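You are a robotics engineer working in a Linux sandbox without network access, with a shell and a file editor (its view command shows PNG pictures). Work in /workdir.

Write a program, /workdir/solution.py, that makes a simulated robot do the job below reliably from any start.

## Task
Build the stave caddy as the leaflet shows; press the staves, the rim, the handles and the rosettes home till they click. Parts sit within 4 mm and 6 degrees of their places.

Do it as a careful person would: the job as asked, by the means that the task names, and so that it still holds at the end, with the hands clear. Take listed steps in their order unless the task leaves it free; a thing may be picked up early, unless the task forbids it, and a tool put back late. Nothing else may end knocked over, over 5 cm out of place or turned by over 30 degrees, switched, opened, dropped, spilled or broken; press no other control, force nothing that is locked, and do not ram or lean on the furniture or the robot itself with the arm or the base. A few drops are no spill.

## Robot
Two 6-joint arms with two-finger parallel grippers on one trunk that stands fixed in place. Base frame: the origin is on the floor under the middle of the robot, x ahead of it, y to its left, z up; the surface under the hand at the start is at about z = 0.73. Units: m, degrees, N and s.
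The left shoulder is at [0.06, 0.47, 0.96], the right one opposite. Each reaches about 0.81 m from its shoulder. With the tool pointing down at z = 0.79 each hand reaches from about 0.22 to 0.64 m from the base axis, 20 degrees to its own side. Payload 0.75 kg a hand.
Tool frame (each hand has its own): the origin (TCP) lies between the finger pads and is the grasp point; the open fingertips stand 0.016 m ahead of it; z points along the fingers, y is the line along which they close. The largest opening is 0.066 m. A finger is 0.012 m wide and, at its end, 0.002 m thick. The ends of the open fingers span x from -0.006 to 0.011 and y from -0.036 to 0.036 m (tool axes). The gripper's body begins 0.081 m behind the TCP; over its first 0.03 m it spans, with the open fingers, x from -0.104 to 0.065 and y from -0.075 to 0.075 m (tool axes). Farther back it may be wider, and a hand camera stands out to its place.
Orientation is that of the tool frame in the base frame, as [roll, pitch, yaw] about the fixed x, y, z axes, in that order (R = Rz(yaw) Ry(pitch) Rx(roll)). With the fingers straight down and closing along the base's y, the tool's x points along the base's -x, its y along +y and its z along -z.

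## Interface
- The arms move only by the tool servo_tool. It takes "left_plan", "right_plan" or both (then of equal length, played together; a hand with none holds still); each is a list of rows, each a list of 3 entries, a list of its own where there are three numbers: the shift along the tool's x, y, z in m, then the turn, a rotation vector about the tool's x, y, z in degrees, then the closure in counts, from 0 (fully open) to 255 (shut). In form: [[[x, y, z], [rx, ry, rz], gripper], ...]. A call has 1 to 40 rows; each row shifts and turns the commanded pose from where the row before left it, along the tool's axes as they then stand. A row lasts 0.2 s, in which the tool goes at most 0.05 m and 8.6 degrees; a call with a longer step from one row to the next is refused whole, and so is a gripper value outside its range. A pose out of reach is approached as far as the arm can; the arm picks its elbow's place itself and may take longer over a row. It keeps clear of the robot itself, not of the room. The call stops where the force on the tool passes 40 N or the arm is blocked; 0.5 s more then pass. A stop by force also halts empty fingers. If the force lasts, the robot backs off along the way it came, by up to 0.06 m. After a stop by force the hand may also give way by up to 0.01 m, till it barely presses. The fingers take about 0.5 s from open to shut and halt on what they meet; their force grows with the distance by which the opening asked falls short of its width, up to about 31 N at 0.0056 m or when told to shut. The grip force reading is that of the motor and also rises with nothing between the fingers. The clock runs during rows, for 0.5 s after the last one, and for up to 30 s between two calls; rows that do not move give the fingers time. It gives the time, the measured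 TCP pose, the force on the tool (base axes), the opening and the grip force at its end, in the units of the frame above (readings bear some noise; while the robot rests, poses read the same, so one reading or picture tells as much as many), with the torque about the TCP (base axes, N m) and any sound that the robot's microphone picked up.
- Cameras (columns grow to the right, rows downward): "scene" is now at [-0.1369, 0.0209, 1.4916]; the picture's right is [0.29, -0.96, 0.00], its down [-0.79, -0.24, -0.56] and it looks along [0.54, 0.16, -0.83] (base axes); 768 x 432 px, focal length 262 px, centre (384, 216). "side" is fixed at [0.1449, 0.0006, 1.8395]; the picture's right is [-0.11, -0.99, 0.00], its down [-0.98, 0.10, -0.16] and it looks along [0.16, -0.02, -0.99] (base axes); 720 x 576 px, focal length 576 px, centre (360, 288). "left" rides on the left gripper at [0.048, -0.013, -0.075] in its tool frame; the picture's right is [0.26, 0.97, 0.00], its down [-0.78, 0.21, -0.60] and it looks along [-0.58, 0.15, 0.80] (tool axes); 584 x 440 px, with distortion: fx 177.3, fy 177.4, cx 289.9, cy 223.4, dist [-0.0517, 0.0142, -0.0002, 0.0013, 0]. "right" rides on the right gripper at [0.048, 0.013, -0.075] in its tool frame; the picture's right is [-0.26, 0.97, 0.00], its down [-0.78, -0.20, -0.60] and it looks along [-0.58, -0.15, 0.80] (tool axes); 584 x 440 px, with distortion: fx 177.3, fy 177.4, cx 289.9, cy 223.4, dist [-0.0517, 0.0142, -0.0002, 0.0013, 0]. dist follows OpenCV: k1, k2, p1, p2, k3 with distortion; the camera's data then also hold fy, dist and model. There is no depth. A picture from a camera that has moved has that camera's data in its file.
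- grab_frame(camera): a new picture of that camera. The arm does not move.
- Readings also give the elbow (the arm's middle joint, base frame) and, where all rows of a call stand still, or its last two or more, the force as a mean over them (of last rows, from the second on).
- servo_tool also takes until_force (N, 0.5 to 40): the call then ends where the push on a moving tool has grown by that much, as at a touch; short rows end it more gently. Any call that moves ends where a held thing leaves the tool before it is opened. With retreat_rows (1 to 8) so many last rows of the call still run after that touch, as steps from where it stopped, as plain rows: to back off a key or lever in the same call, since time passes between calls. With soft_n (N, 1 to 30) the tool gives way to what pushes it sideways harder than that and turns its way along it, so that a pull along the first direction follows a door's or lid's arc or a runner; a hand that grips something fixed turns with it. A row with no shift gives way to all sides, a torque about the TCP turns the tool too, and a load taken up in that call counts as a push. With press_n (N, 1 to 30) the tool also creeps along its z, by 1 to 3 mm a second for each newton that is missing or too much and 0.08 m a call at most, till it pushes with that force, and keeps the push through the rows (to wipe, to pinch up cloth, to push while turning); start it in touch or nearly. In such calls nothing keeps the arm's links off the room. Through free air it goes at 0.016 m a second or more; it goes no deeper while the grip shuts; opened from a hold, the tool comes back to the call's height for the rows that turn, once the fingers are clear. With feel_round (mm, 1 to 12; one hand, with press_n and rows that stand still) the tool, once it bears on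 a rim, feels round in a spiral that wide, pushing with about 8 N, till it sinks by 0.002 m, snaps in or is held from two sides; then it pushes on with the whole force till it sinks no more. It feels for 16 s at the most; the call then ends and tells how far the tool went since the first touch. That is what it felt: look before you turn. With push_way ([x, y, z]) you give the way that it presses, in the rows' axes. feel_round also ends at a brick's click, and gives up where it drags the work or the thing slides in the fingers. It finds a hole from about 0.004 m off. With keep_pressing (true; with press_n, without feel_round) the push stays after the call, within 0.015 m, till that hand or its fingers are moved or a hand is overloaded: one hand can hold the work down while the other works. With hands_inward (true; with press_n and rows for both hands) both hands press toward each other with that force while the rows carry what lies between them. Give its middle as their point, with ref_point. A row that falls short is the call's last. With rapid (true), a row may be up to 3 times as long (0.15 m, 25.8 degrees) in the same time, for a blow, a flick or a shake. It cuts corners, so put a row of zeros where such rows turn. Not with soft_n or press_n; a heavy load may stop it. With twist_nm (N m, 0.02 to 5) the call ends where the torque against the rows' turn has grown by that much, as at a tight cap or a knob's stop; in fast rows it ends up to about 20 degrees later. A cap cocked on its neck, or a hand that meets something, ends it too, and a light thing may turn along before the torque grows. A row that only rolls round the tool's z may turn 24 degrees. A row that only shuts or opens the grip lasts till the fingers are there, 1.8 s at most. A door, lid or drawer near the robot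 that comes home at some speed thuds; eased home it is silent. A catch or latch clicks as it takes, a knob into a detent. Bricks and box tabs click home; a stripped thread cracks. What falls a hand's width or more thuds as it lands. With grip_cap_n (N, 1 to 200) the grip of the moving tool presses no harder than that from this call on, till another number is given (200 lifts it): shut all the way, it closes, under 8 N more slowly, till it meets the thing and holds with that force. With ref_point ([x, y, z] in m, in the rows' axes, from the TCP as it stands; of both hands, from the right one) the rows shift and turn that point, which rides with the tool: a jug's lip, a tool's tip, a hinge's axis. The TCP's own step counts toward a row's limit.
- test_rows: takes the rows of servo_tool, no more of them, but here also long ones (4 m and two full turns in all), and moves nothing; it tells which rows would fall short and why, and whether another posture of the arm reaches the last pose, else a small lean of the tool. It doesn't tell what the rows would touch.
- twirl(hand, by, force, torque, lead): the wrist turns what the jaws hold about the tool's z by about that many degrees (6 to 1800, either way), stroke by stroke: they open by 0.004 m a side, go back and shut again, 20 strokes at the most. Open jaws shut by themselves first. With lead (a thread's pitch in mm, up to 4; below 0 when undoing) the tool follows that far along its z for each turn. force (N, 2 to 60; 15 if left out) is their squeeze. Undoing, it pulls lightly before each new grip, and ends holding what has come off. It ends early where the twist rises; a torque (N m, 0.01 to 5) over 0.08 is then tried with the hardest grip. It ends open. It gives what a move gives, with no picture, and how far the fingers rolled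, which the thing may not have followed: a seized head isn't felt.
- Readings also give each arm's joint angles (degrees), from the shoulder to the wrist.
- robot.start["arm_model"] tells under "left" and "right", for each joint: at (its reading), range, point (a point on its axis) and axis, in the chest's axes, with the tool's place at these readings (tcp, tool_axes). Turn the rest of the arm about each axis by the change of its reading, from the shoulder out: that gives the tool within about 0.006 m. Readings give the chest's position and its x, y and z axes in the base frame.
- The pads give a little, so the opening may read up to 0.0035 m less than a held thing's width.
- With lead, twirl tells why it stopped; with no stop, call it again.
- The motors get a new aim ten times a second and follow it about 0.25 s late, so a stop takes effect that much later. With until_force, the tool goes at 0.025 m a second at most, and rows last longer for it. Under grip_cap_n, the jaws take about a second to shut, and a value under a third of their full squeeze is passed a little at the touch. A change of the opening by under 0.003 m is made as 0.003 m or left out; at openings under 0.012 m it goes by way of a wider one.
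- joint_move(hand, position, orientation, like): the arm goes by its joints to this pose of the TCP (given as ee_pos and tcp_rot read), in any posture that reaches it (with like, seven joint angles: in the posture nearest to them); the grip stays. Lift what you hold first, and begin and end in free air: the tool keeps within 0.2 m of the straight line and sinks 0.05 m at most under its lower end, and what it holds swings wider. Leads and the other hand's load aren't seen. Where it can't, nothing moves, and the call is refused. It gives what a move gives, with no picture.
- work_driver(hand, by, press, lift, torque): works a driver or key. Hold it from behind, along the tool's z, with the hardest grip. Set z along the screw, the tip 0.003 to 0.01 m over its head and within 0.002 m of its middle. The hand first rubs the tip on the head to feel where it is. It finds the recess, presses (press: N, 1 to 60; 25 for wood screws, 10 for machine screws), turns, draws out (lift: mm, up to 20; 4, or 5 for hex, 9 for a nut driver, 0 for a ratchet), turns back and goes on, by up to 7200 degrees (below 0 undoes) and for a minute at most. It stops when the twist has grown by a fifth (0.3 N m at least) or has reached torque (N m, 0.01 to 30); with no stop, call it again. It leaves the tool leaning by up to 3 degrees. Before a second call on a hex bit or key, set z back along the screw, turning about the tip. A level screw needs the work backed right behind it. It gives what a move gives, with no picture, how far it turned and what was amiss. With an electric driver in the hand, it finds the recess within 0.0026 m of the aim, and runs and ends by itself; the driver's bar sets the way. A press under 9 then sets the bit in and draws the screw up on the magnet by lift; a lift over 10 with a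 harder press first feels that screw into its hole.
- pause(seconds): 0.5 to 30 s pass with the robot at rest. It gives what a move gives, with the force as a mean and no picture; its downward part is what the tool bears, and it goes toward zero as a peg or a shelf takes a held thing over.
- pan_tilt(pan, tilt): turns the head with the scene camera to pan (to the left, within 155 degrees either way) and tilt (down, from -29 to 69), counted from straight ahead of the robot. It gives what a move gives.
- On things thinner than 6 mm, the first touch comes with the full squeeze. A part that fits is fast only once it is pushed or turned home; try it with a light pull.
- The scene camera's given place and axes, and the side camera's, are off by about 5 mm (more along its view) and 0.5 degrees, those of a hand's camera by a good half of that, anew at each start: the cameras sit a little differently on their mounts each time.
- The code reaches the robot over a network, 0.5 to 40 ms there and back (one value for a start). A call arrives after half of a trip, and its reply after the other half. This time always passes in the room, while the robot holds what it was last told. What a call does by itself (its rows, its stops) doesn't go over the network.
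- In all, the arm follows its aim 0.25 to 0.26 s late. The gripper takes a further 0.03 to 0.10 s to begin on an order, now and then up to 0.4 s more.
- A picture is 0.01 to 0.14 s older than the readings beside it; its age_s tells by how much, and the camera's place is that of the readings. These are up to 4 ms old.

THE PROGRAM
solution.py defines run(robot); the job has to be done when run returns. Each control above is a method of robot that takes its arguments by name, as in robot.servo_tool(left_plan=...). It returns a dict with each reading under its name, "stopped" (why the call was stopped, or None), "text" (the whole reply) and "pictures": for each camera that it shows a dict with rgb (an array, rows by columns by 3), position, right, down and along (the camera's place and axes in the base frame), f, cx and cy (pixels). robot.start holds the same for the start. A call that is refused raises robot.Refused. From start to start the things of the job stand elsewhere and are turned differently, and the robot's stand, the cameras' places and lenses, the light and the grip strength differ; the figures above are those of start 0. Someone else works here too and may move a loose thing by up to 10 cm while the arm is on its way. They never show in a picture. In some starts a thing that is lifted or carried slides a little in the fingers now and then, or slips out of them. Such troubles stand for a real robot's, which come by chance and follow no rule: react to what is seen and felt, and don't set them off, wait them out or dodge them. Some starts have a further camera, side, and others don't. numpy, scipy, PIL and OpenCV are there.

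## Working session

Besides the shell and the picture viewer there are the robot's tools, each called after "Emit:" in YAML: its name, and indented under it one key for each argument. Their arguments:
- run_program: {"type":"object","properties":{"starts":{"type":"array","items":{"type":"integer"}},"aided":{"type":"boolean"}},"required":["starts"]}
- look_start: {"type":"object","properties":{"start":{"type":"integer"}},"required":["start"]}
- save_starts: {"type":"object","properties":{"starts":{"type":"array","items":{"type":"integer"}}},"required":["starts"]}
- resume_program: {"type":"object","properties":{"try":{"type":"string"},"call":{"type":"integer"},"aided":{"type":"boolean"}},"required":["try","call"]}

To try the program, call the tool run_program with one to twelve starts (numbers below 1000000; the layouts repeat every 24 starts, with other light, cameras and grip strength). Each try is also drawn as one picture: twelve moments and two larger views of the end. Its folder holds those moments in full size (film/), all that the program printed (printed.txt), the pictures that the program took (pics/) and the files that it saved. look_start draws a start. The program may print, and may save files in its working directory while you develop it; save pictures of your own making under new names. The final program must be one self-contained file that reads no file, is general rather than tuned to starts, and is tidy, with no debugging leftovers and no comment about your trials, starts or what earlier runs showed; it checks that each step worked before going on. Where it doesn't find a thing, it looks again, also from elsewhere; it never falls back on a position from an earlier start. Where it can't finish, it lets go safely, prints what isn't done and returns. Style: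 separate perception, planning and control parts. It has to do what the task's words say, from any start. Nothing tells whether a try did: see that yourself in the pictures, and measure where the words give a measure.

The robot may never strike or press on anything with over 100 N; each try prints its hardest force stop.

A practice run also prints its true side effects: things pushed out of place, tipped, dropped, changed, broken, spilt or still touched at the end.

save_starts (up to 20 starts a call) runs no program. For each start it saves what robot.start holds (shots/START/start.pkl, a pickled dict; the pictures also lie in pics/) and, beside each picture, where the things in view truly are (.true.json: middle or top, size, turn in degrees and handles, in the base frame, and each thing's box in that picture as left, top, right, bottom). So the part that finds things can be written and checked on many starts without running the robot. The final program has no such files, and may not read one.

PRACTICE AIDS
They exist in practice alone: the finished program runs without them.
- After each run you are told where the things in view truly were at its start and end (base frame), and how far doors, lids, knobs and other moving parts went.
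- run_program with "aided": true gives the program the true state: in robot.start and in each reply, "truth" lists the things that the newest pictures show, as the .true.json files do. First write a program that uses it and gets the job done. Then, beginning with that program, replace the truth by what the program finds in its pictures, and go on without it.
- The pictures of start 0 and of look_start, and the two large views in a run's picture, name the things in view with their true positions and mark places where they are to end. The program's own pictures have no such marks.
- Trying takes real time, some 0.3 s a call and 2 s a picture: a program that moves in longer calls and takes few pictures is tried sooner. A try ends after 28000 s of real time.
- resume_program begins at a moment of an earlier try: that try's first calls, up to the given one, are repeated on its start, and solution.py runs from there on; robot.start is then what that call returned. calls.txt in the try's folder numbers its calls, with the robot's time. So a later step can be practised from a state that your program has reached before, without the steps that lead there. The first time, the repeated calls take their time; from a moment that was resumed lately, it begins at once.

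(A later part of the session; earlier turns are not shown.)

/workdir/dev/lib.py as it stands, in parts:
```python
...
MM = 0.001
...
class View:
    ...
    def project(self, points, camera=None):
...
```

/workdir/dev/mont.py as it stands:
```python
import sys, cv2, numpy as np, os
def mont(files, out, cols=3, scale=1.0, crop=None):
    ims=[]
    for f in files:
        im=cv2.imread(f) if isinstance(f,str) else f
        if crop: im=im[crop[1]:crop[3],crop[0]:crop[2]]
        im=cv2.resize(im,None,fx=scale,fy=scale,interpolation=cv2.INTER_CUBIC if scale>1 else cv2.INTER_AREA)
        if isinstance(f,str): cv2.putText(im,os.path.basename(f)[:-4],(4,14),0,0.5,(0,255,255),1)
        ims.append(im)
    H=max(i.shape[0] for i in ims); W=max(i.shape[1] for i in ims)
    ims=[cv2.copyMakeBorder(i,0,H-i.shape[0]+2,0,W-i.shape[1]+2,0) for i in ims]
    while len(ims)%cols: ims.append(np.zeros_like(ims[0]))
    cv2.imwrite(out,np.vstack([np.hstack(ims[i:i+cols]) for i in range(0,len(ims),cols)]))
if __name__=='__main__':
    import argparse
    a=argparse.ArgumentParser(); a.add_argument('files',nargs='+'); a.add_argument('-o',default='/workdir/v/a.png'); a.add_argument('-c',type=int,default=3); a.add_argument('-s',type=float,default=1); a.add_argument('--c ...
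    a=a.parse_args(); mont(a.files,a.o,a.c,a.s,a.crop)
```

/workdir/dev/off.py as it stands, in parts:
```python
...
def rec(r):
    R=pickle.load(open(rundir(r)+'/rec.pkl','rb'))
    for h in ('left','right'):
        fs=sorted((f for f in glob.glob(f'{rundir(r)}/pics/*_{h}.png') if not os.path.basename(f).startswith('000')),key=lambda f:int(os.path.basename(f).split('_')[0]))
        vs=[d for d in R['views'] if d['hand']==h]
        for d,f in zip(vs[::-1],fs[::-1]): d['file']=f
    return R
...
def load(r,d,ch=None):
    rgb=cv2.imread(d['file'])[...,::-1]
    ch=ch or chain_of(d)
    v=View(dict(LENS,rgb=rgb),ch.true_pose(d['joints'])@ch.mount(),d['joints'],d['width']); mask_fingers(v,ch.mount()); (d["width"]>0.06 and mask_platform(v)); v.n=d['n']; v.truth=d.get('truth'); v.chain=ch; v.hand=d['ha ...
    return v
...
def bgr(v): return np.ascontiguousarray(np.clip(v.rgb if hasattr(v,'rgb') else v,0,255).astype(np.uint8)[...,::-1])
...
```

```bash
cd /workdir/runs; echo 97; awk '/checkpoint rosette/{n++} n>=1' 075_start97/log.txt | cut -c1-150 | head -40; echo 107; awk '/checkpoint rosette/{n++} n>=1' 075_start107/log.txt | cut -c1-150 | head -30; echo 103; awk '/checkpoint rim/{n++} n>=1' 075_start103/log.txt | cut -c1-170 | head -50
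```

```text
97
[956] checkpoint rosette
[960] rosette [ 370.5  -406.06  730.02] 52.0 -63.0 0.262
[964] rosette [ 370.35 -405.88  730.02] 52.0 -63.0 0.276
[968] rosette [ 360.49 -419.45  730.02] 52.0 -9.0 0.217
[972] rosette [ 371.82 -405.25  730.02] 52.0 -66.0 0.219
[976] rosette [ 364.18 -422.18  760.88] 0.0 0.0 0.479
[976] rosette grip 0.982 0.0 0.0
[978] rosette again [ 0.38  1.5  -6.92] 52.0 0.174
[978] TROUBLE the rosette is no longer where it was
[981] checkpoint trouble
[983] caddy [-0.01  0.11 85.33] -0.171 [0.8] None
[983] rosette on [] False
[987] rosette [ 360.07 -421.52  730.02] 52.0 -3.0 0.271
[991] rosette [ 360.15 -420.56  730.01] 52.0 -6.0 0.277
[995] rosette [ 360.32 -419.82  730.02] 52.0 -9.0 0.263
[999] rosette [ 372.63 -406.4   730.02] 52.0 -69.0 0.219
[1003] rosette [ 370.02 -406.    730.01] 52.0 -63.0 0.284
[1007] rosette [ 367.56 -438.03  730.02] 52.0 54.0 0.288
[1017] rosette [ 373.93 -421.96  732.77] 0.0 0.0 0.422
[1017] rosette grip 0.964 0.0 0.0
[1019] rosette again [-0.51  0.92  0.03] 0.0 0.35
[1024] reached [-0.21  0.02  0.99]
[1025] closed 0.0
[1025] TROUBLE it is not in the fingers
[1028] checkpoint trouble
[1030] caddy [ 0.09 -0.08 85.37] 0.088 [0.8] None
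[1030] rosette on [] False
[1034] rosette [ 361.04 -420.74  730.01] 52.0 -6.0 0.239
[1038] rosette [ 361.14 -420.48  730.02] 52.0 -6.0 0.273
[1042] rosette [ 361.18 -420.59  730.02] 52.0 -6.0 0.278
[1050] rosette [ 371.93 -405.33  730.02] 52.0 -66.0 0.286
[1054] rosette [ 360.74 -421.79  730.01] 52.0 -6.0 0.275
[1064] rosette [ 375.67 -421.8   730.2 ] 0.0 0.0 0.413
[1064] rosette grip 0.949 0.0 0.0
[1066] rosette again [-1.19  0.33  0.02] 0.0 0.263
[1069] reached [-0.57 -0.26  0.09]
[1070] closed 0.0
[1070] TROUBLE it is not in the fingers
[1073] checkpoint trouble
[1075] caddy [-0.23  0.14 85.04] -0.019 [0.79] None
107
[783] checkpoint rosette
[787] rosette [ 396.11 -293.33  738.  ] 52.0 78.0 0.639
[787] rosette grip -0.82 0.0 52.0
[787] rosette move -0.819 0.0 [ 242.18 -252.64  736.78]
[789] rosette again [-2.25 -4.75  0.  ] 52.0 0.549
[792] reached [-7.53  5.63 -9.92]
[792] TROUBLE the fingers have met something
[795] checkpoint trouble
[797] caddy [-0.3   0.12 85.24] -0.103 [0.77] None
[797] rosette on [] False
[801] rosette [ 395.46 -292.96  738.  ] 52.0 63.0 0.64
[801] rosette grip -0.956 8.0 44.0
[801] rosette move -0.872 0.0 [ 242.18 -252.64  736.78]
[803] rosette again [ 0.   -0.38  0.  ] 52.0 0.557
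[808] reached [ 6.16 -0.49 -6.36]
[808] TROUBLE the fingers have met something
[811] checkpoint trouble
[813] caddy [ 0.22  0.06 85.44] 0.123 [0.78] None
[813] rosette on [] False
[817] rosette [ 395.93 -293.    738.  ] 52.0 66.0 0.645
[817] rosette grip -0.962 8.0 44.0
[817] rosette move -0.895 0.0 [ 242.18 -252.64  736.78]
[819] rosette again [ 0.   -0.38  0.  ] 52.0 0.579
[822] reached [ 5.81 -1.11 -7.19]
[822] TROUBLE the fingers have met something
[825] checkpoint trouble
[827] caddy [ 0.11  0.15 85.05] 0.093 [0.79] None
[827] rosette on [] False
[831] rosette [ 396.2  -293.32  738.  ] 52.0 66.0 0.641
[831] rosette grip -0.999 8.0 44.0
103
[691] checkpoint rim
[693] handle? 0.667
[693] handle grip 0.986 0.0
[699] reached [-1.38  0.08  0.01]
[700] closed 0.006
[703] caddy [ 0.15 -0.13 84.42] -0.057 [0.99] None
[706] caddy [-0.01 -0.03 84.44] -0.025 [0.98] None
[706] held handle [ 1.08 -0.4   0.42  0.57  0.95  0.18] 0.562
[710] land [-0.09 -0.62  3.83] [-0.32 -0.8   1.02]
[711] press 1 [ 6.  -0.3 -1.   0.9 10.6] [ 6.  -0.3 -1.   0.9 10.6] 0
[712] try -0.4 0 [-0.09 -0.62  3.83] [-0.32 -0.8   1.02] [-0.27 -1.44  1.03] [ 1.1  1.5 -0.7]
[714] caddy [-0.02  0.17 84.6 ] 0.043 [0.99] None
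[714] TROUBLE it has missed its hole
[716] checkpoint trouble
[718] caddy [ 0.08 -0.18 84.41] 0.019 [0.99] None
[721] caddy [-0.14  0.11 84.38] -0.063 [0.99] None
[721] held handle [ 1.05 -0.23  0.04  1.05  1.17 -0.18] 0.669
[723] land [0.32 0.37 5.13] [1.85 0.81 0.97]
[728] land [0.89 0.93 6.68] [0.52 1.32 0.75]
[733] land [-0.88 -0.45  5.12] [0.26 1.05 0.86]
[735] press 2 [6.  0.3 1.  0.9 8. ] [ 9.5  0.4  0.9  0.8 14.6] 0
[736] try -0.4 0 [-0.88 -0.45  5.12] [0.26 1.05 0.86] [1.31 1.34 0.96] [1.9 2.6 0.2]
[738] caddy [-0.11  0.18 84.46] 0.085 [0.97] None
[738] TROUBLE it has missed its hole
[740] checkpoint trouble
[742] caddy [ 0.37 -0.3  84.6 ] 0.002 [0.99] None
[745] caddy [-0.23  0.29 84.47] 0.01 [0.99] None
[745] held handle [-0.22 -0.15  0.89  0.75  3.34 -0.31] 0.613
[748] land [ 0.01 -0.43  3.67] [ 0.42 -0.07  3.58]
[750] press 2 [ 6.   0.4 -0.7  3.5  8.1] [ 9.5 -0.  -1.4  3.  12.4] 0
[751] try -1.9 0 [ 0.01 -0.43  3.67] [ 0.42 -0.07  3.58] [-0.88 -2.67  3.15] [ 0.2  0.5 -0.4]
[753] caddy [ 0.03 -0.19 84.57] -0.07 [0.99] None
[753] TROUBLE it has missed its hole
[755] checkpoint trouble
[757] caddy [ 0.51 -0.03 84.73] 0.032 [0.99] None
[760] caddy [-0.19 -0.03 84.65] -0.027 [0.99] None
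[760] held handle [ 0.11 -0.06  0.    0.88  0.01 -0.44] 0.614
[762] land [ 0.75 -0.29  4.98] [-0.29  0.86 -1.32]
[765] press 3 [ 6.  -1.  -0.9 -7.4  3.7] [13.  -0.8 -0.5 -7.9 16.2] 0
[766] try 1.1 0 [ 0.75 -0.29  4.98] [-0.29  0.86 -1.32] [-0.24  1.09 -7.05] [-0.8 -0.6  1.5]
[770] caddy [-0.78 -1.28 84.01] -0.634 [0.79] None
[770] handle on [0.29 0.12] False
[772] handle? 0.0
[772] handle? 0.958
[772] handle grip 0.987 0.0
[777] reached [-0.09 -0.11 -0.65]
[778] closed 0.006
[781] caddy [ 0.18 -0.23 84.63] -0.031 [0.97] None
[783]    >> heard: snap
[784] caddy [ 4.55 -0.34 86.59] 0.028 [0.93] None
```

View /workdir/runs/075_start97/film.png

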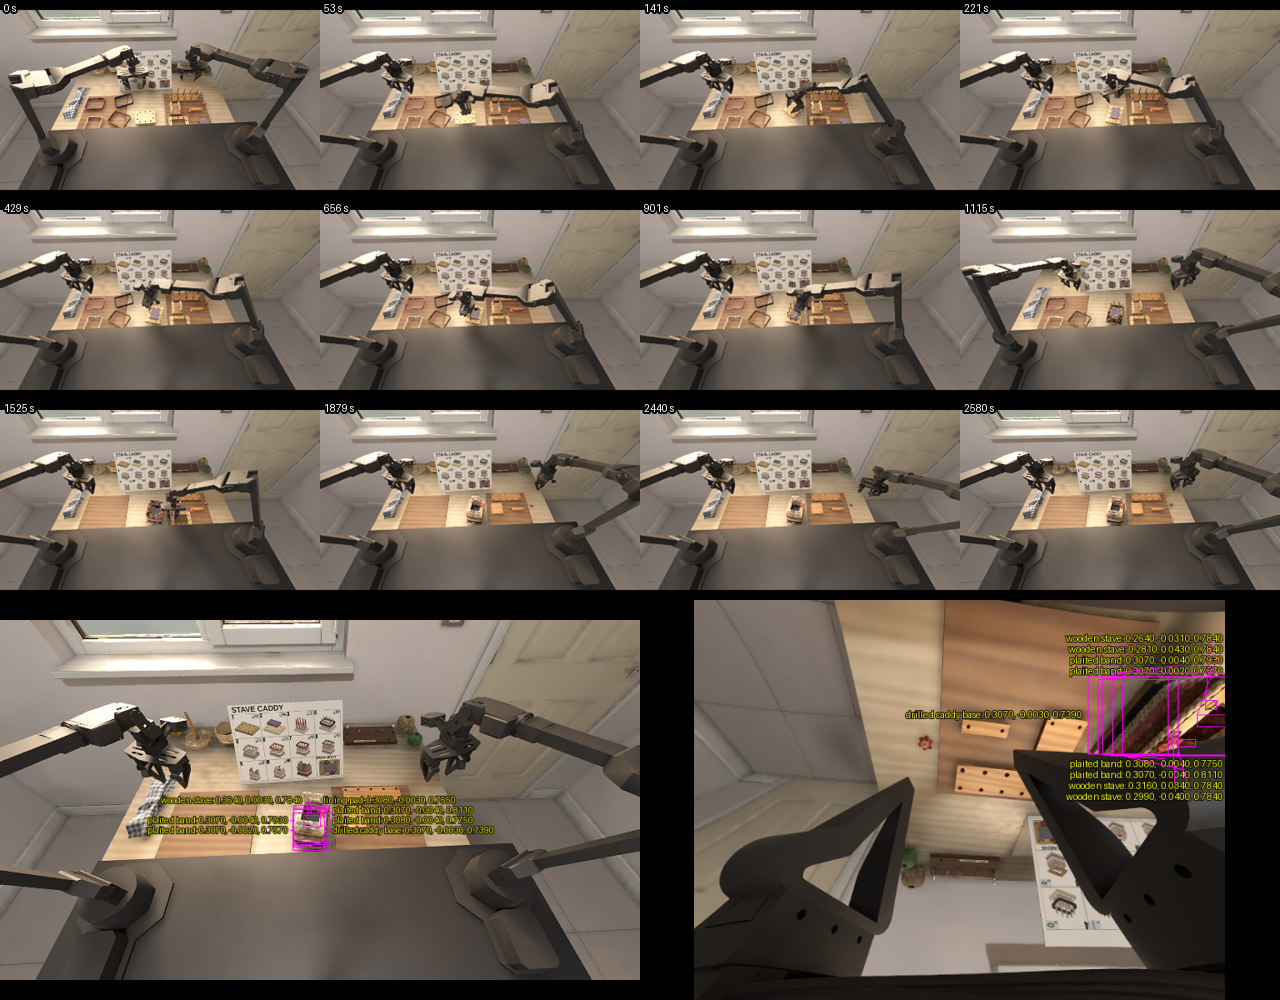

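```bash
cd /workdir/dev; cat src/47_handle.py; cat off.py; cat views.py
```

```text
def handle_outline(place, eye):
    """Points and tangents of a handle's outer outline, as seen from the eye."""
    corners = apply(place, HANDLE_CORNERS)
    bars = np.roll(corners, -1, 0) - corners
    rays = unit(corners - eye)
    facing = np.sign((eye - place[:3, 3]) @ place[:3, 1])
    sides = facing * unit(np.cross(bars, rays))
    straight = (corners + HANDLE_RADIUS * sides)[:, None] + np.linspace(0.05, 0.95, 12)[:, None] * bars[:, None]
    before = np.roll(sides, 1, 0)
    onward = facing * np.cross(rays, before)
    bends = np.arccos(np.clip((before * sides).sum(1), -1, 1))[:, None, None] * np.linspace(0.2, 0.8, 4)[:, None]
    outward = np.cos(bends) * before[:, None] + np.sin(bends) * onward[:, None]
    points = np.concatenate([straight, corners[:, None] + HANDLE_RADIUS * outward], 1)
    tangents = np.concatenate([np.broadcast_to(unit(bars)[:, None], straight.shape), np.cross(rays[:, None], outward)], 1)
    return points.reshape(-1, 3), tangents.reshape(-1, 3)


def sight_held_handle(views, tool, load):
    """The pose in the tool frame of the handle in the fingers; the last view was taken at this tool pose."""
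    views = [view.riding_with(views[-1]) for view in views]
    change, marks = fit_outline(views, lambda c, eye: handle_outline(tool @ nudged(load, c), eye), (3, 0.5, 1.5, 0.5, 0.7, 0.5),
                                reaches=(5, 3, 2, 1.5))
    note("held handle", change, support(marks))
    return nudged(load, change * [1, 0, 1, 0, 1, 0])


def handle_shows(view, place):
    """The share of a handle's top that the view shows grey and wrapped."""
    top = apply(place, np.linspace(*HANDLE_CORNERS[1:3], 24))
    pixels = view.project(top[view.shows(top)])
    if len(pixels) < 8:
        return 0.0
    red, _, blue = view.read(pixels).T
    return np.mean((view.read(pixels, roughness(view)) > 0.4) & (blue > 0.68 * red))


def redness(view):
    if "red" not in view.cache:
        view.cache["red"] = np.log(view.rgb + 10) @ np.float32([100, -170, 70])
    return view.cache["red"]


def yarn_colours(view):
    return np.log(view.rgb + 10) @ np.float32([[150, 0], [-200, 60], [50, 0]])


def heart_outline(place):
    points, tangents = circles(HEART_TOP * UP, HEART_RADIUS, 24)
    return apply(place, points), tangents @ place[:3, :3].T


def rosette_likeness(view, middle, places):
    """How well rosettes at these poses explain the red and the cream about a point (1 at best)."""
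    points = Chart(middle, 0.03, middle[2], 1.25 * MM).points
    points = points[view.shows(points)]
    if not len(points):
        return np.zeros(len(places))
    pixels = view.project(points)
    red, blue = view.read(pixels, redness(view)), view.read(pixels)[:, 2] + 10
    plain, full = np.percentile(red, (40, 97))
    red = np.clip(2 * (red - plain) / max(full - plain, 30) - 0.4, 0, 1)
    cream = np.clip(2 * blue / np.average(blue, weights=red + 1e-3) - 2.4, 0, 1) * (1 - red)
    eyes, rays = (view.eye - places[:, None, :3, 3]) @ places[:, :3, :3], (points - view.eye) @ places[:, :3, :3]
    depths = []
    for height, radius, half in ROSETTE_BALLS:
        eye, ray = (eyes - height * UP) / (radius, radius, half), rays / (radius, radius, half)
        nearest = -(eye * ray).sum(-1) / (ray * ray).sum(-1)
        inside = (1 - ((eye + nearest[..., None] * ray) ** 2).sum(-1)) / (ray * ray).sum(-1)
        depths.append(np.where(inside > 0, nearest - np.sqrt(np.abs(inside)), np.inf))
    petals, heart, _ = (depths == np.min(depths, 0)) & np.isfinite(depths)
    return (petals @ (2 * red - 1) + heart @ (2 * cream - 1)) / (red.sum() + heart.sum(1) + 30)


def fit_rosette(views, place, rise=0.1):
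    """The pose of a rosette that stands or has tipped over, from a guess, and its likeness.

    rise is how far (mm) it may be from the guessed height.
    """
    middle = apply(place, ROSETTE_FACE * UP)

    def likeness(places):
        return np.mean([rosette_likeness(view, middle, np.array(places)) for view in views], 0)

    def lying(x, y, way, tilt=ROSETTE_TIPPED):
        turn = spin(2, way) @ spin(1, tilt)
        return pose((*middle[:2] + np.array([x, y]) * MM - ROSETTE_FACE * turn[:2, 2], place[2, 3]), turn)

    shift, marks = fit_outline(views, lambda shift, eye: heart_outline(shifted(lying(0, 0, 0, 0), shift * MM)), (3, 3, rise),
                               layer=redness, reaches=(4, 3, 2))
    standing = shifted(lying(0, 0, 0, 0), shift * MM)
    trials = list(itertools.product(range(-8, 9, 4), range(-8, 9, 4), range(0, 360, 45)))
    start = trials[likeness([lying(*trial) for trial in trials]).argmax()]
    best, score = climb(lambda trials: likeness([lying(*trial) for trial in trials]), start, (1.5, 1.5, 12), 3)
    return max((standing, (likeness([standing])[0] + support(marks)) / 2), (lying(*best), score), key=lambda fit: fit[1])


def find_rosettes(view, middle, half, z):
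    """Poses at which the view seems to show rosettes whose pins end at height z."""
    chart = Chart(middle, half, z + ROSETTE_FACE, 1.5 * MM)
    layer = view.shows(chart.points) * np.clip(chart.of(view, redness(view)), 0, 70)

    def paint(x, y):
        r = np.hypot(x, y) / ROSETTE_RADIUS
        petals, around = (r > 0.3) & (r < 0.9), (r > 1.2) & (r < 1.6)
        return petals / petals.sum() - around / around.sum()

    guesses = [pose((x, y, z)) for x, y, _, score in chart.matches(layer, paint, 0.025, [0], 4, 0.025) if score > 14]
    fits = [fit_rosette([view], guess) for guess in guesses]
    return [place for place, likeness in fits if likeness > 0.36]


PETAL_MIDDLES = np.array([spin(2, turn) @ PETAL_MIDDLE for turn in range(0, 360, 60) for _ in range(9)])
PETAL_NORMALS = np.array([heading(turn + along) for turn in range(0, 360, 60) for along in range(-80, 81, 20)])


def rosette_outline(place, swell):
    """Points and tangents of a rosette's petals and heart; blur makes the red seem to swell."""
    heart, around = circles(HEART_TOP * UP, HEART_RADIUS - swell, 24)
    points = np.vstack([PETAL_MIDDLES + (PETAL_RADIUS + swell) * PETAL_NORMALS, heart])
    return apply(place, points), np.vstack([np.cross(UP, PETAL_NORMALS), around]) @ place[:3, :3].T


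def sight_held_rosette(view, tool, load):
    """The pose in the tool frame of a rosette that may have slid or tipped in the fingers, and the fit's support.

    Its distance and its tilt show less clearly than its slide, and count less.
    """
    view, middle = view.riding_with(view), apply(load, ROSETTE_FACE * UP)
    sight = unit(middle - apply(inverse(tool), view.eye))
    squashed = tool @ np.diag([1, min(view.width / 0.029, 1), 1, 1])

    def slid(change):
        shift = (np.array([change[0], change[1], 0]) + change[2] * sight) * MM
        return pose(middle + shift, from_rotvec([change[3], change[4], 0])) @ pose(-middle) @ load @ flat_pose(0, 0, 0, change[5])

    def outline(change, eye):
        return rosette_outline(squashed @ slid(change), change[6] * MM)

    trials = np.array([(x, 0, 0, 0, pitch, turn, 0) for x in range(-8, 9, 2) for pitch in (-10, 0, 10) for turn in range(-30, 30, 6)])
    scores = [edge_strength(view, *outline(trial, view.eye))[0].mean() for trial in trials]
    fits = [fit_outline([view], outline, (4, 0.5, 1.5, 5, 8, 100, 0.3), start, yarn_colours) for start in trials[np.argsort(scores)[-3:]]]
    change, marks = max(fits, key=lambda fit: support(fit[1]))
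    note("held rosette", change, support(marks), view.width)
    return slid(change * [1, 1, 0.7, 0.7, 0.7, 1, 1]), support(marks)
from lib import *
import pickle,json,glob,os,time
np.set_printoptions(suppress=True,linewidth=220,precision=2)
def rundir(r): return r if os.path.isdir(r) else sorted(glob.glob(f'/workdir/runs/{r}*'))[0]
import functools
@functools.lru_cache(64)
def rec(r):
    R=pickle.load(open(rundir(r)+'/rec.pkl','rb'))
    for h in ('left','right'):
        fs=sorted((f for f in glob.glob(f'{rundir(r)}/pics/*_{h}.png') if not os.path.basename(f).startswith('000')),key=lambda f:int(os.path.basename(f).split('_')[0]))
        vs=[d for d in R['views'] if d['hand']==h]
        for d,f in zip(vs[::-1],fs[::-1]): d['file']=f
    return R
LENS=dict(f=177.3,fy=177.4,cx=289.9,cy=223.4,dist=[-0.0517,0.0142,-0.0002,0.0013,0])
import geo
_p=geo.start(0)['pictures']['right']; LENS={k:_p[k] for k in LENS}
def chain_of(d):
    ch=Chain(d['hand']); ch.offsets=d['offsets']; ch.mount_error=d['mount']; return ch
def load(r,d,ch=None):
    rgb=cv2.imread(d['file'])[...,::-1]
    ch=ch or chain_of(d)
    v=View(dict(LENS,rgb=rgb),ch.true_pose(d['joints'])@ch.mount(),d['joints'],d['width']); mask_fingers(v,ch.mount()); (d["width"]>0.06 and mask_platform(v)); v.n=d['n']; v.truth=d.get('truth'); v.chain=ch; v.hand=d['hand']
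    return v
def getview(r,n,ch=None): return load(r,[d for d in rec(r)['views'] if d['n']==n][0],ch)
def bgr(v): return np.ascontiguousarray(np.clip(v.rgb if hasattr(v,'rgb') else v,0,255).astype(np.uint8)[...,::-1])
def draw(v,pts=(),scale=2,colour=(0,255,0),im=None,r=1):
    if im is None: im=cv2.resize(bgr(v),None,fx=scale,fy=scale,interpolation=cv2.INTER_CUBIC)
    for u in v.project(np.asarray(pts).reshape(-1,3)) if len(pts) else []:
        if np.abs(u).max()<2000: cv2.circle(im,tuple(int(round(c*16)) for c in (u+0.5)*scale-0.5),r*16,colour,-1,cv2.LINE_AA,4)
    return im
def ortho(v,frame,hx,hy,res=0.25e-3):
    xs=np.arange(-hx,hx,res)+res/2; ys=np.arange(-hy,hy,res)+res/2
    P=np.stack(np.broadcast_arrays(xs[None,:],-ys[:,None],0.),-1)
    u=v.project(apply(frame,P)).astype(np.float32)
    return cv2.remap(bgr(v),u,None,cv2.INTER_CUBIC)
from mont import mont
def things(name,truth): return [t for t in truth or [] if name in t['name']]
import lib as _lib
class _U(pickle.Unpickler):
    def persistent_load(self,i): return None
    def find_class(self,m,n): return getattr(_lib,n) if hasattr(_lib,n) and isinstance(getattr(_lib,n),type) and not m.startswith(('numpy','scipy')) else super().find_class(m,n)
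def ck(r,n): return _U(open(rundir(r)+'/ck_%d.pkl'%n,'rb')).load()
# usage: views.py RUN [n ...|-k] [c=3] [s=0.9]
from off import *
import sys
r=sys.argv[1]; opt=dict(a.split('=') for a in sys.argv[2:] if '=' in a); ns=[int(a) for a in sys.argv[2:] if '=' not in a]
V=rec(r)['views']
V=V[ns[0]:] if ns and ns[0]<0 else [d for d in V if not ns or d['n'] in ns]
ims=[]
for d in V:
    im=cv2.imread(d['file'])[:int(opt.get('h',345))].copy(); cv2.putText(im,'%d %s'%(d['n'],d['hand'][0]),(4,14),0,0.5,(0,255,255),1); ims.append(im)
mont(ims,'/workdir/v/a.png',int(opt.get('c',3)),float(opt.get('s',0.9)))
```

```bash
cd /workdir/dev; cat src/60_plan.py
```

```text
# ======================================================================================
# Planning
# ======================================================================================

SAFE_HEIGHT, TOP_HEIGHT = 0.875, 0.91
FINGERTIP = 16.6 * MM
# Cross-sections of a finger: z, the span of x, and the span of y from its inner face (mm).
FINGER_SECTIONS = np.array([(16.6, -6, 6, 0, 2), (5, -7, 10, 0, 7), (-10, -12, 14, 2, 14), (-26, -18, 18, 4, 22),
                            (-45, -25, 27, 6, 30), (-65, -30, 27, 6, 42)])
# The gripper's rail, its camera and what stands out behind: spans of x, y and z (mm).
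BODY_BOXES = [((-30, 30), (-75, 75), (-111, -81)), ((0, 68), (-36, 36), (-120, -72)),
              ((-104, 0), (-36, 36), (-120, -81)), ((-45, 45), (-45, 45), (-220, -120))]


@functools.lru_cache(None)
def hand_points(width):
    """Points on the surface of a hand with this opening, in the tool frame."""
    points = []
    for z in np.r_[np.linspace(16.6, -14, 9), -20, -26, -35, -45, -55, -65]:
        x0, x1, y0, y1 = (np.interp(-z, -FINGER_SECTIONS[:, 0], column) for column in FINGER_SECTIONS.T[1:])
        ring = [(x0, y0), (x0, (y0 + y1) / 2), (0.5 * x0, y1), (0, y1), (0.5 * x1, y1), (x1, (y0 + y1) / 2), (x1, y0), (0, y0)]
        points += [(x, side * (y + width / MM / 2), z) for x, y in ring for side in (-1, 1)]
    for box in BODY_BOXES:
        points += itertools.product(*(np.linspace(low, high, int((high - low) / 16) + 2) for low, high in box))
    return np.array(points) * MM


class Block:
    """Something to keep clear of: an upright prism with rounded corners, hollow if it has a wall."""

    def __init__(self, place, half, top, radius=0.0, wall=None):
        self.inward, self.half, self.top, self.radius, self.wall = inverse(place), half, top, radius, wall

    def distance(self, points):
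        local = apply(self.inward, points)
        aside = box_distance(local[..., 0], local[..., 1], *self.half, self.radius)
        if self.wall:
            aside = np.abs(aside + self.wall / 2) - self.wall / 2
        above = points[..., 2] - self.top
        return np.hypot(np.maximum(aside, 0), np.maximum(above, 0)) + np.minimum(np.maximum(aside, above), 0)


def post(point, radius, top):
    return Block(pose(point), (radius, radius), top, radius)


def surroundings(place):
    """Things as high as a band, which may lie anywhere at some distance from a place."""
    return Block(levelled(place, 0), (1, 1), TRAY + BAND_HEIGHT, 1, 0.9)


PLATFORM = Block(pose(), (PLATFORM_EDGE, 0.7), 0.845)


def clearance(tool, width, blocks):
    points = apply(tool, hand_points(width))
    return min(block.distance(points).min() for block in [PLATFORM, *blocks])


def ease(chain, tool, width, blocks=(), lift=0.0):
    """How well a pose suits the arm, also when lifted: up to 1 with reach and room to spare, below 0 without."""
    reach = min(chain.margin(tool), chain.margin(shifted(tool, lift * UP)), 10) / 10
    if reach < -1:
        return reach - 10
    room = min(clearance(tool, width, blocks) / (6 * MM), 1)
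    return 0.8 * min(reach, room) + 0.1 * (reach + room)


def best_transfer(chain, grips, width, starts, ends):
    """The easiest way to take a part from one place to another.

    grips are tool poses in the part's frame, each with a price. starts and ends each hold the part's
    poses that are as good as one another, the blocks there and the lift needed.
    Returns the ease, the grip and the part's poses at the start and at the end.
    """
    plans = []
    for grip, price in grips:
        chosen = [max(((ease(chain, place @ grip, width, blocks, lift) - 0.05 * twist(chain, place @ grip), place)
                       for place in places), key=lambda choice: choice[0]) for places, blocks, lift in (starts, ends)]
        eases = [choice[0] for choice in chosen]
        plans.append((0.8 * min(eases) + 0.1 * sum(eases) - price, grip, chosen[0][1], chosen[1][1]))
    return max(plans, key=lambda plan: plan[0])


def twist(chain, tool):
    """How far the wrist is rolled, in quarter turns."""
    return np.abs(chain.solve(tool)[[3, 5]]).sum() / 90


def either_way(place):
    return [place, place @ flat_pose(0, 0, 0, 180)]


def any_way(place):
    return [place @ flat_pose(0, 0, 0, yaw) for yaw in range(0, 360, 10)]


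def grip_at(place, rotation, point):
    """The tool pose with this rotation that has a point of the tool at a place."""
    return pose(place - rotation @ point, rotation)


def lowest_corner(lean):
    """The fingertips' lowest point in a hand that leans."""
    return np.array([6 * MM * np.clip(lean / 3, -1, 1), 0, FINGERTIP])


def viewpoint(chain, target, distance, turn=0.0, lean=0.0, side=0.0, floor=SAFE_HEIGHT):
    """A tool pose from which the camera has the target in its clear view; None if there is none."""
    out = bearing(target - chain.shoulder)
    for back, extra in itertools.product((0, 0.03, 0.06, 0.1), sorted(range(-32, 60, 4), key=lambda e: abs(e - 1))):
        rotation = from_rotvec(side * heading(out)) @ hand_down(out + turn, lean + extra, out)
        eye = target - (distance + back) * rotation @ unit([-0.1, 0, 1])
        tool = pose(eye - rotation @ chain.mount()[:3, 3], rotation)
        if tool[2, 3] > floor and eye[0] > 0.2 and chain.margin(tool) > 3:
            return tool
    return None


def work_spot(points, room, base):
    """Where both arms reach the base best, a spot farther out for turning it on the way, and a clearing behind."""
    labels, _ = ndimage.label(room > 0.04)
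    own = labels == labels.ravel()[np.linalg.norm((points - base[:3, 3])[..., :2], axis=-1).argmin()]

    def nearest(ideal, wanted):
        cost = np.linalg.norm(points[..., :2] - ideal, axis=-1) + 3 * np.maximum(wanted - room, 0) + ~own
        return flat_pose(*points.reshape(-1, 3)[cost.argmin(), :2], BASE_TOP, -10)

    spot = nearest((0.31, -0.02), 0.072)
    return spot, nearest(spot[:2, 3] + (0.09, 0), 0.088), levelled(nearest(spot[:2, 3] + (0.17, 0), 0.06), TABLE)[:3, 3]


def plan_haul(chain, start, end):
    """Merit, grip and opening for hauling the base by two fingertips set into two of its holes."""
    plans = []
    for (a, b), lean in itertools.product(itertools.permutations(STAVE_HOLES, 2), (41, 36, 31)):
        width = round(np.linalg.norm(b - a) - 2 * MM, 4)
        if 0.03 < width < 0.06:
            grip = grip_at((a + b) / 2, hand_down(bearing(b - a) - 90, lean), lowest_corner(lean))
            tools = [blend(start, end, share) @ grip for share in (0, 0.5, 1)]
            worst = min(ease(chain, tool, width, lift=0.03) for tool in tools)
            price = (41 - lean) / 40 + 0.3 * (width < 0.05) + 0.1 * max(twist(chain, tool) for tool in tools)
            plans.append((min(worst, 0.6) - price, grip, width))
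    return max(plans, key=lambda plan: plan[0])


def pad_grips(shifts=(0, -12, 12, -24, 24), leans=range(-30, 31, 6)):
    """Grips across the pad's width, with the fingertips just above its underside."""
    return [(grip_at(np.array([x, 0, 3]) * MM, hand_down(0, lean), lowest_corner(lean)), abs(lean) / 150 + abs(x) / 100)
            for x in shifts for lean in leans]


def roomier_place(chain, pad, blocks):
    """A pose near by to which the pad can be slid, and at which it can be gripped."""
    def merit(change):
        end = moved(pad, change)
        swept = np.vstack([apply(blend(pad, end, share), PAD_CORE[0]) for share in (0.5, 1)])
        room = min(block.distance(swept).min() for block in blocks)
        easy = max(ease(chain, place @ grip, OPEN, blocks, 0.06) for place in either_way(end) for grip, _ in pad_grips([0], (-18, 0, 18)))
        return min(easy, 0.9) + min(room / 0.01 - 1, 0) - np.hypot(*change[:2]) / 200 - abs(change[2]) / 150

    return moved(pad, max(itertools.product((0, 25, 50, 75), range(-60, 61, 30), range(-60, 61, 30)), key=merit))


def plan_slide(chain, start, end, blocks):
    """Grip, opening and lean for sliding the pad from one pose to another with both fingertips on its top."""
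    def merit(plan):
        grip, width, _ = plan
        return 20 * width + sum(min(ease(chain, place @ grip, width, blocks, 0.03), 0.7) - 0.15 * twist(chain, place @ grip)
                                for place in (start, end))

    return max(((grip_at(PAD_THICKNESS * UP, hand_down(yaw, lean), lowest_corner(lean)), width, lean)
                for yaw in range(0, 360, 15) for lean in range(-40, 21, 10) for width in (0.02, 0.032, 0.044)), key=merit)


def band_grips(shifts):
    """Grips of a band's long wall that come between two staves and have its nearer end under the camera."""
    return [(grip_at(np.array([x + shift, 48, -1]) * MM, hand_down(yaw, lean), lowest_corner(lean) * [0.5, 0, 1]), abs(lean) / 100)
            for x, yaw in ((-18, 0), (18, 180)) for shift in shifts for lean in range(-32, 41, 8)]


def plan_hooking(chain, band, blocks, ends):
    """best_transfer for a band, with reach left for rolling the hand about the gripped wall.

    A tilted band is taken by its higher long wall, and rather towards its lower end.
    """
    def plan(place):
        grips = [(grip, price - min(chain.margin(place @ about_wall(12) @ grip), 0) / 10 + 80 * place[2, 0] * grip[0, 3])
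                 for grip, price in band_grips((0, -4, 4) if tilt_of(band) > 4 else [0])]
        return best_transfer(chain, grips, 0.022, ([place], blocks, 0.1), ends)

    return max((plan(place) for place in either_way(band) if place[2, 1] > -0.15), key=lambda found: found[0])


def rim_grips():
    """Grips across a bar of the rim, rather a long one, with the fingertips just above its underside."""
    return [(grip_at(np.array([x, y, -9]) * MM, hand_down(yaw + back, lean), lowest_corner(lean)), abs(lean) / 100 + price)
            for x, y, yaw, price in ((0, 40.5, 0, 0), (56, 0, 90, 0.5)) for back in (0, 180) for lean in range(-32, 41, 8)]


def handle_grips():
    """Grips of a handle's faces, with the fingertips just above its underside."""
    return [(grip_at(4 * MM * UP, hand_down(0, lean), lowest_corner(lean)), abs(lean) / 100) for lean in range(-24, 33, 8)]


def rosette_grips():
    """Grips across a rosette's petals."""
    return [(grip_at((ROSETTE_PIN + 3 * MM) * UP, hand_down(0, lean), lowest_corner(lean) * [0.5, 0, 1]), abs(lean) / 100)
            for lean in range(-24, 33, 8)]


def tipped_grips():
    """Grips from above across the petals of a rosette that has tipped over."""
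    return [(grip_at(16 * MM * UP, spin(1, -ROSETTE_TIPPED) @ hand_down(yaw, lean), (0, 0, FINGERTIP - 6 * MM)), abs(lean) / 100)
            for yaw in (0, 180) for lean in range(-16, 33, 8)]


def level_ways(place):
    """The turns of a round part about its axis at which the fingers close on it horizontally."""
    return [way for way in any_way(place) if abs(way[2, 1]) < 0.1]


def handy_places(chain, part, spots, grips, width, blocks):
    """The best few of the poses at which a part can be laid down on these spots, for taking it by one of these grips."""
    places = [pose(spot, spin(2, yaw) @ part[:3, :3]) for spot in spots for yaw in range(0, 360, 45)]
    return sorted(places, key=lambda place: -max(ease(chain, way @ grip, width, blocks, 0.06) - price
                                                 for way in level_ways(place) for grip, price in grips))[:8]


def stave_grip(chain, stations):
    """Tool poses, with one lean, for holding a stave by its top; stations hold top, opening, blocks and lift."""
    plans = []
    for lean in range(10, 46, 5):
        chosen = []
        for top, width, blocks, lift in stations:
            tools = [(pose(top - 5 * MM * UP, hand_down(bearing(top - chain.shoulder) + turn, lean)), abs(turn) / 150)
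                     for turn in range(-36, 37, 9)]
            chosen.append(max(((ease(chain, tool, width, blocks, lift) - price, tool) for tool, price in tools),
                              key=lambda choice: choice[0]))
        plans.append((min(choice[0] for choice in chosen) - abs(lean - 15) / 100, [choice[1] for choice in chosen]))
    return max(plans, key=lambda plan: plan[0])


def lying_grip(along, lean, yaw=0):
    """A grip across a lying stave, before the fingertips have gone down beside it."""
    return grip_at(np.array([along, 0, 0.5]) * MM, hand_down(yaw, lean), lowest_corner(lean))


def end_grips():
    """Grips of a lying stave's top from beyond it, by which the hand can stand it up."""
    return [(lying_grip(along, lean), (lean + 39) / 80 + (38 - along) / 60) for along in (38, 32) for lean in (-39, -35, -31)]


def cross_grips():
    """Grips anywhere along a lying stave, rather near its middle."""
    return [(lying_grip(along, lean, yaw), abs(lean) / 150 + abs(along) / 300)
            for along in range(-39, 40, 13) for lean in range(-30, 31, 15) for yaw in (0, 180)]


def stave_beds(chain, spots, blocks):
    """The best few of the poses at which a stave can be laid down on these spots, for taking it by its top."""
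    def merit(place):
        room = min(block.distance(apply(place, STAVE_AXIS)).min() for block in blocks)
        return min(room / 0.02, 1) + 0.5 * max(ease(chain, way @ end_grips()[1][0], 0.02, blocks, 0.1) for way in either_way(place))

    return sorted((flat_pose(*spot + STAVE_RADIUS * UP, yaw) for spot in spots for yaw in range(0, 180, 20)), key=merit)[-3:]


def easiest(chain, tools, width, blocks=(), lift=0.06):
    """Of some tool poses, the one that suits the arm best."""
    return max(tools, key=lambda tool: ease(chain, tool, width, blocks, lift) - 0.15 * twist(chain, tool))


def holding_pose(chain, top, load, blocks):
    """The tool pose for holding a stave upright with its top at a place."""
    tools = [flat_pose(*top - STAVE_LENGTH * UP, yaw) @ inverse(load) for yaw in range(0, 360, 9)]
    return easiest(chain, tools, 0.02, blocks, 0.11)


def tapping_pose(chain, point, blocks):
    """The tool pose for pressing on a point with the shut fingertips, and the point of the tool that presses."""
    out = bearing(point - chain.shoulder)
    plans = []
    for turn, lean in itertools.product(range(-60, 61, 15), range(0, 41, 8)):
        tip = lowest_corner(lean) * [0.6, 0, 1]
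        tool = grip_at(point, hand_down(out + turn, lean), tip)
        easy = ease(chain, shifted(tool, 6 * MM * UP), 0.0, blocks, 0.03)
        plans.append((easy - 0.15 * twist(chain, tool) - lean / 150, tool, tip))
    return max(plans, key=lambda plan: plan[0])[1:]
```

```bash
cd /workdir/dev; cat > crop.py <<'E'
# usage: crop.py RUN x y z half n...   (mm) -> /workdir/v/a.png
from off import *
import sys
r=sys.argv[1]; p=np.array([float(a) for a in sys.argv[2:5]])*MM; half=float(sys.argv[5])*MM
opt=dict(a.split('=') for a in sys.argv[6:] if '=' in a); ns=[int(a) for a in sys.argv[6:] if '=' not in a]
ims=[]
for d in rec(r)['views']:
    if d['n'] in ns or (len(ns)==2 and 'range' in opt and ns[0]<=d['n']<=ns[1]):
        v=load(r,d); u=v.project(p); h=half/np.linalg.norm(p-v.eye)*177
        S=int(opt.get('S',300)); M=np.array([[2*h/S,0,u[0]-h],[0,2*h/S,u[1]-h]])
        im=cv2.warpAffine(bgr(v),M,(S,S),flags=cv2.INTER_CUBIC|cv2.WARP_INVERSE_MAP); cv2.putText(im,'%d'%d['n'],(4,14),0,0.5,(0,255,255),1); ims.append(im)
mont(ims,'/workdir/v/a.png',int(opt.get('c',5)),1)
E
./py crop.py 075_start97 368 -420 740 45 957 1025 range=1 S=220 c=7; cp ../v/a.png ../v/b.png; ./py crop.py 075_start107 396 -293 745 70 784 810 range=1; grep -E "rosette" ../runs/075_start97/log.txt | head -12 | cut -c1-120
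```

```text
[925] rosette [ 328.77 -255.36  737.12] 0.0 0.0 0.796
[925] rosette grip 0.964 0.0 0.0
[927] rosette again [0.22 0.4  0.02] 0.0 0.731
[935] held rosette [ 0.13 -0.18 -3.8  -0.53 -0.32 -3.57  0.1 ] 0.885 0.03
[941] held rosette [-0.   -0.   -1.41 -0.72  1.44 -0.09  0.11] 0.832 0.03
[956] rosette on [[0.41 0.39 0.  ]] True
[956] checkpoint rosette
[960] rosette [ 370.5  -406.06  730.02] 52.0 -63.0 0.262
[964] rosette [ 370.35 -405.88  730.02] 52.0 -63.0 0.276
[968] rosette [ 360.49 -419.45  730.02] 52.0 -9.0 0.217
[972] rosette [ 371.82 -405.25  730.02] 52.0 -66.0 0.219
[976] rosette [ 364.18 -422.18  760.88] 0.0 0.0 0.479
```

View /workdir/v/b.png

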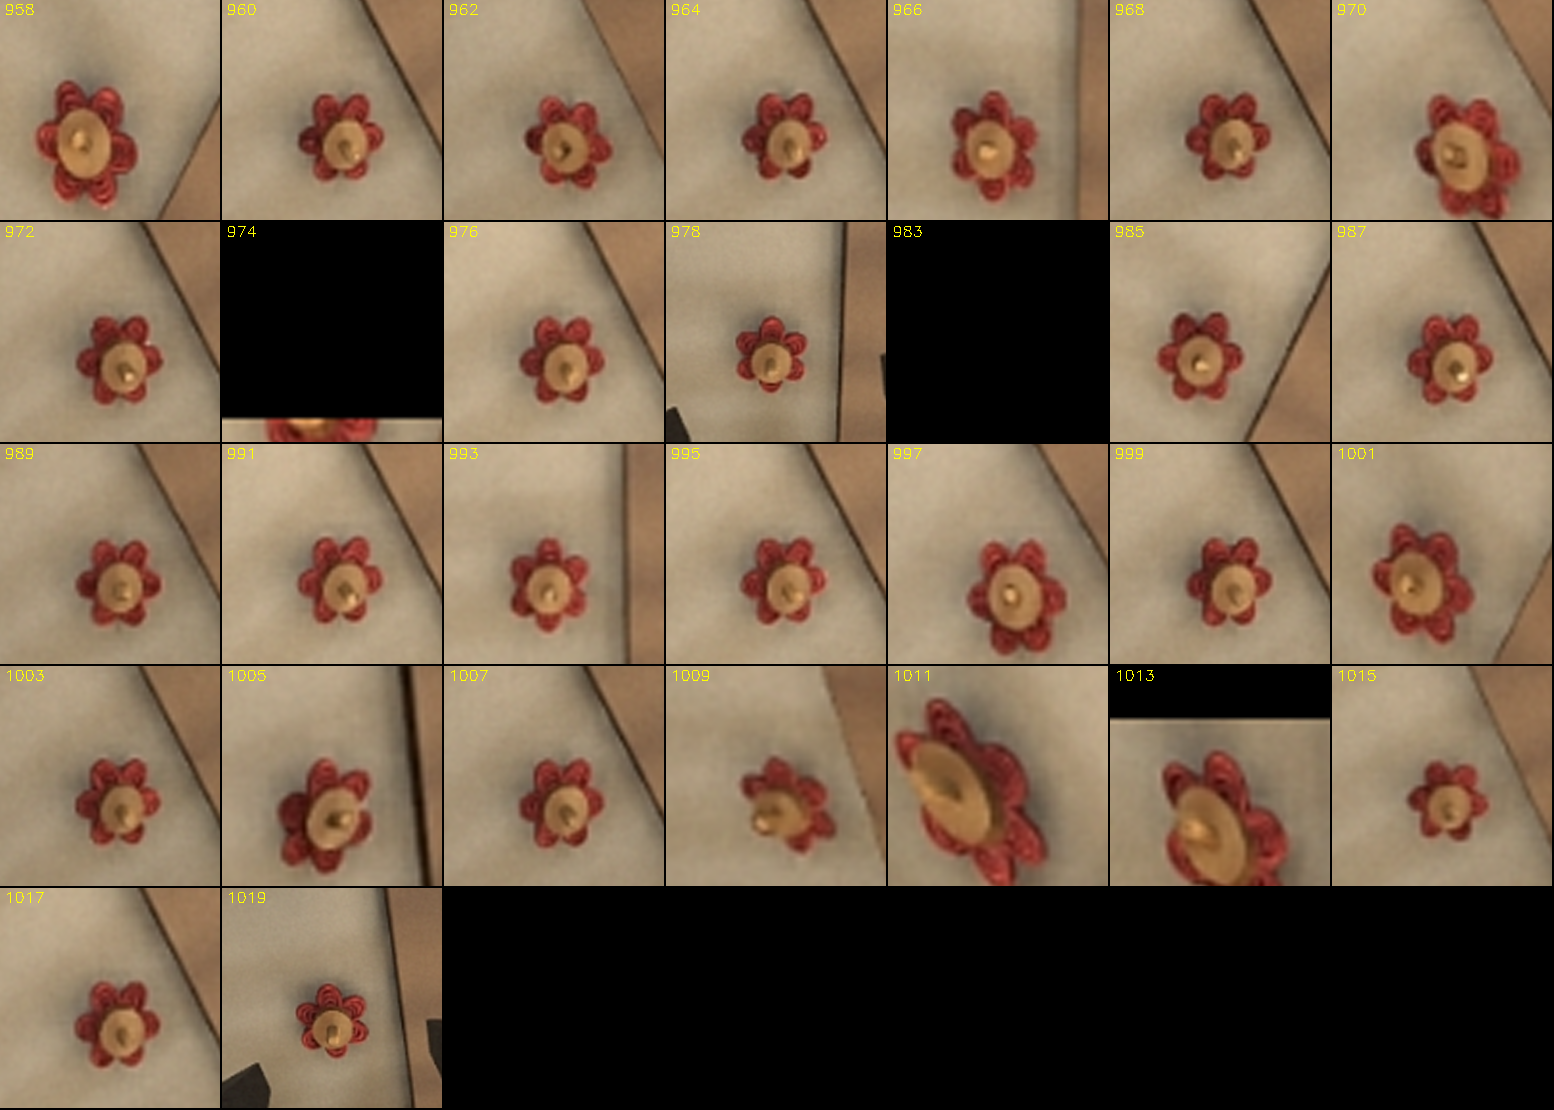

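View /workdir/v/a.png

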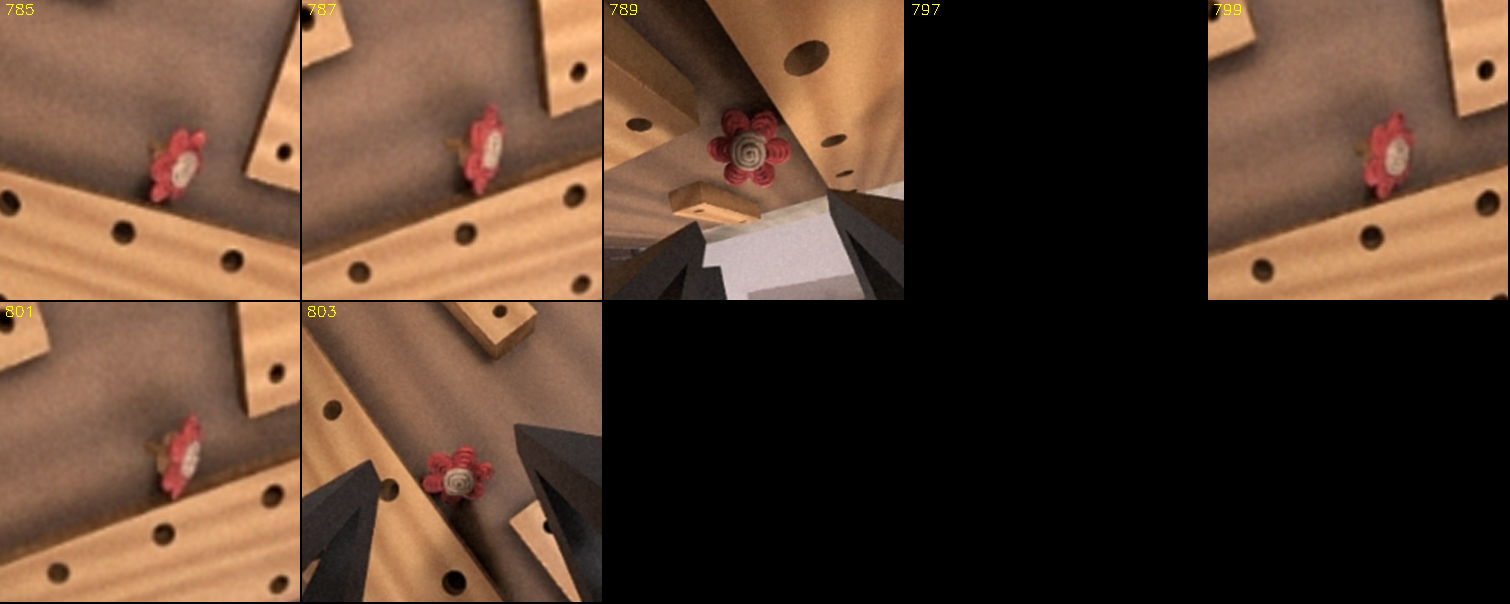

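```bash
cd /workdir/dev; ./py crop.py 075_start97 345 -370 740 110 28 130 range=1 S=220 c=7; cp ../v/a.png ../v/b.png; ./py crop.py 075_start107 360 -300 745 110 28 130 range=1 S=220 c=7
```

```text
(no output)
```

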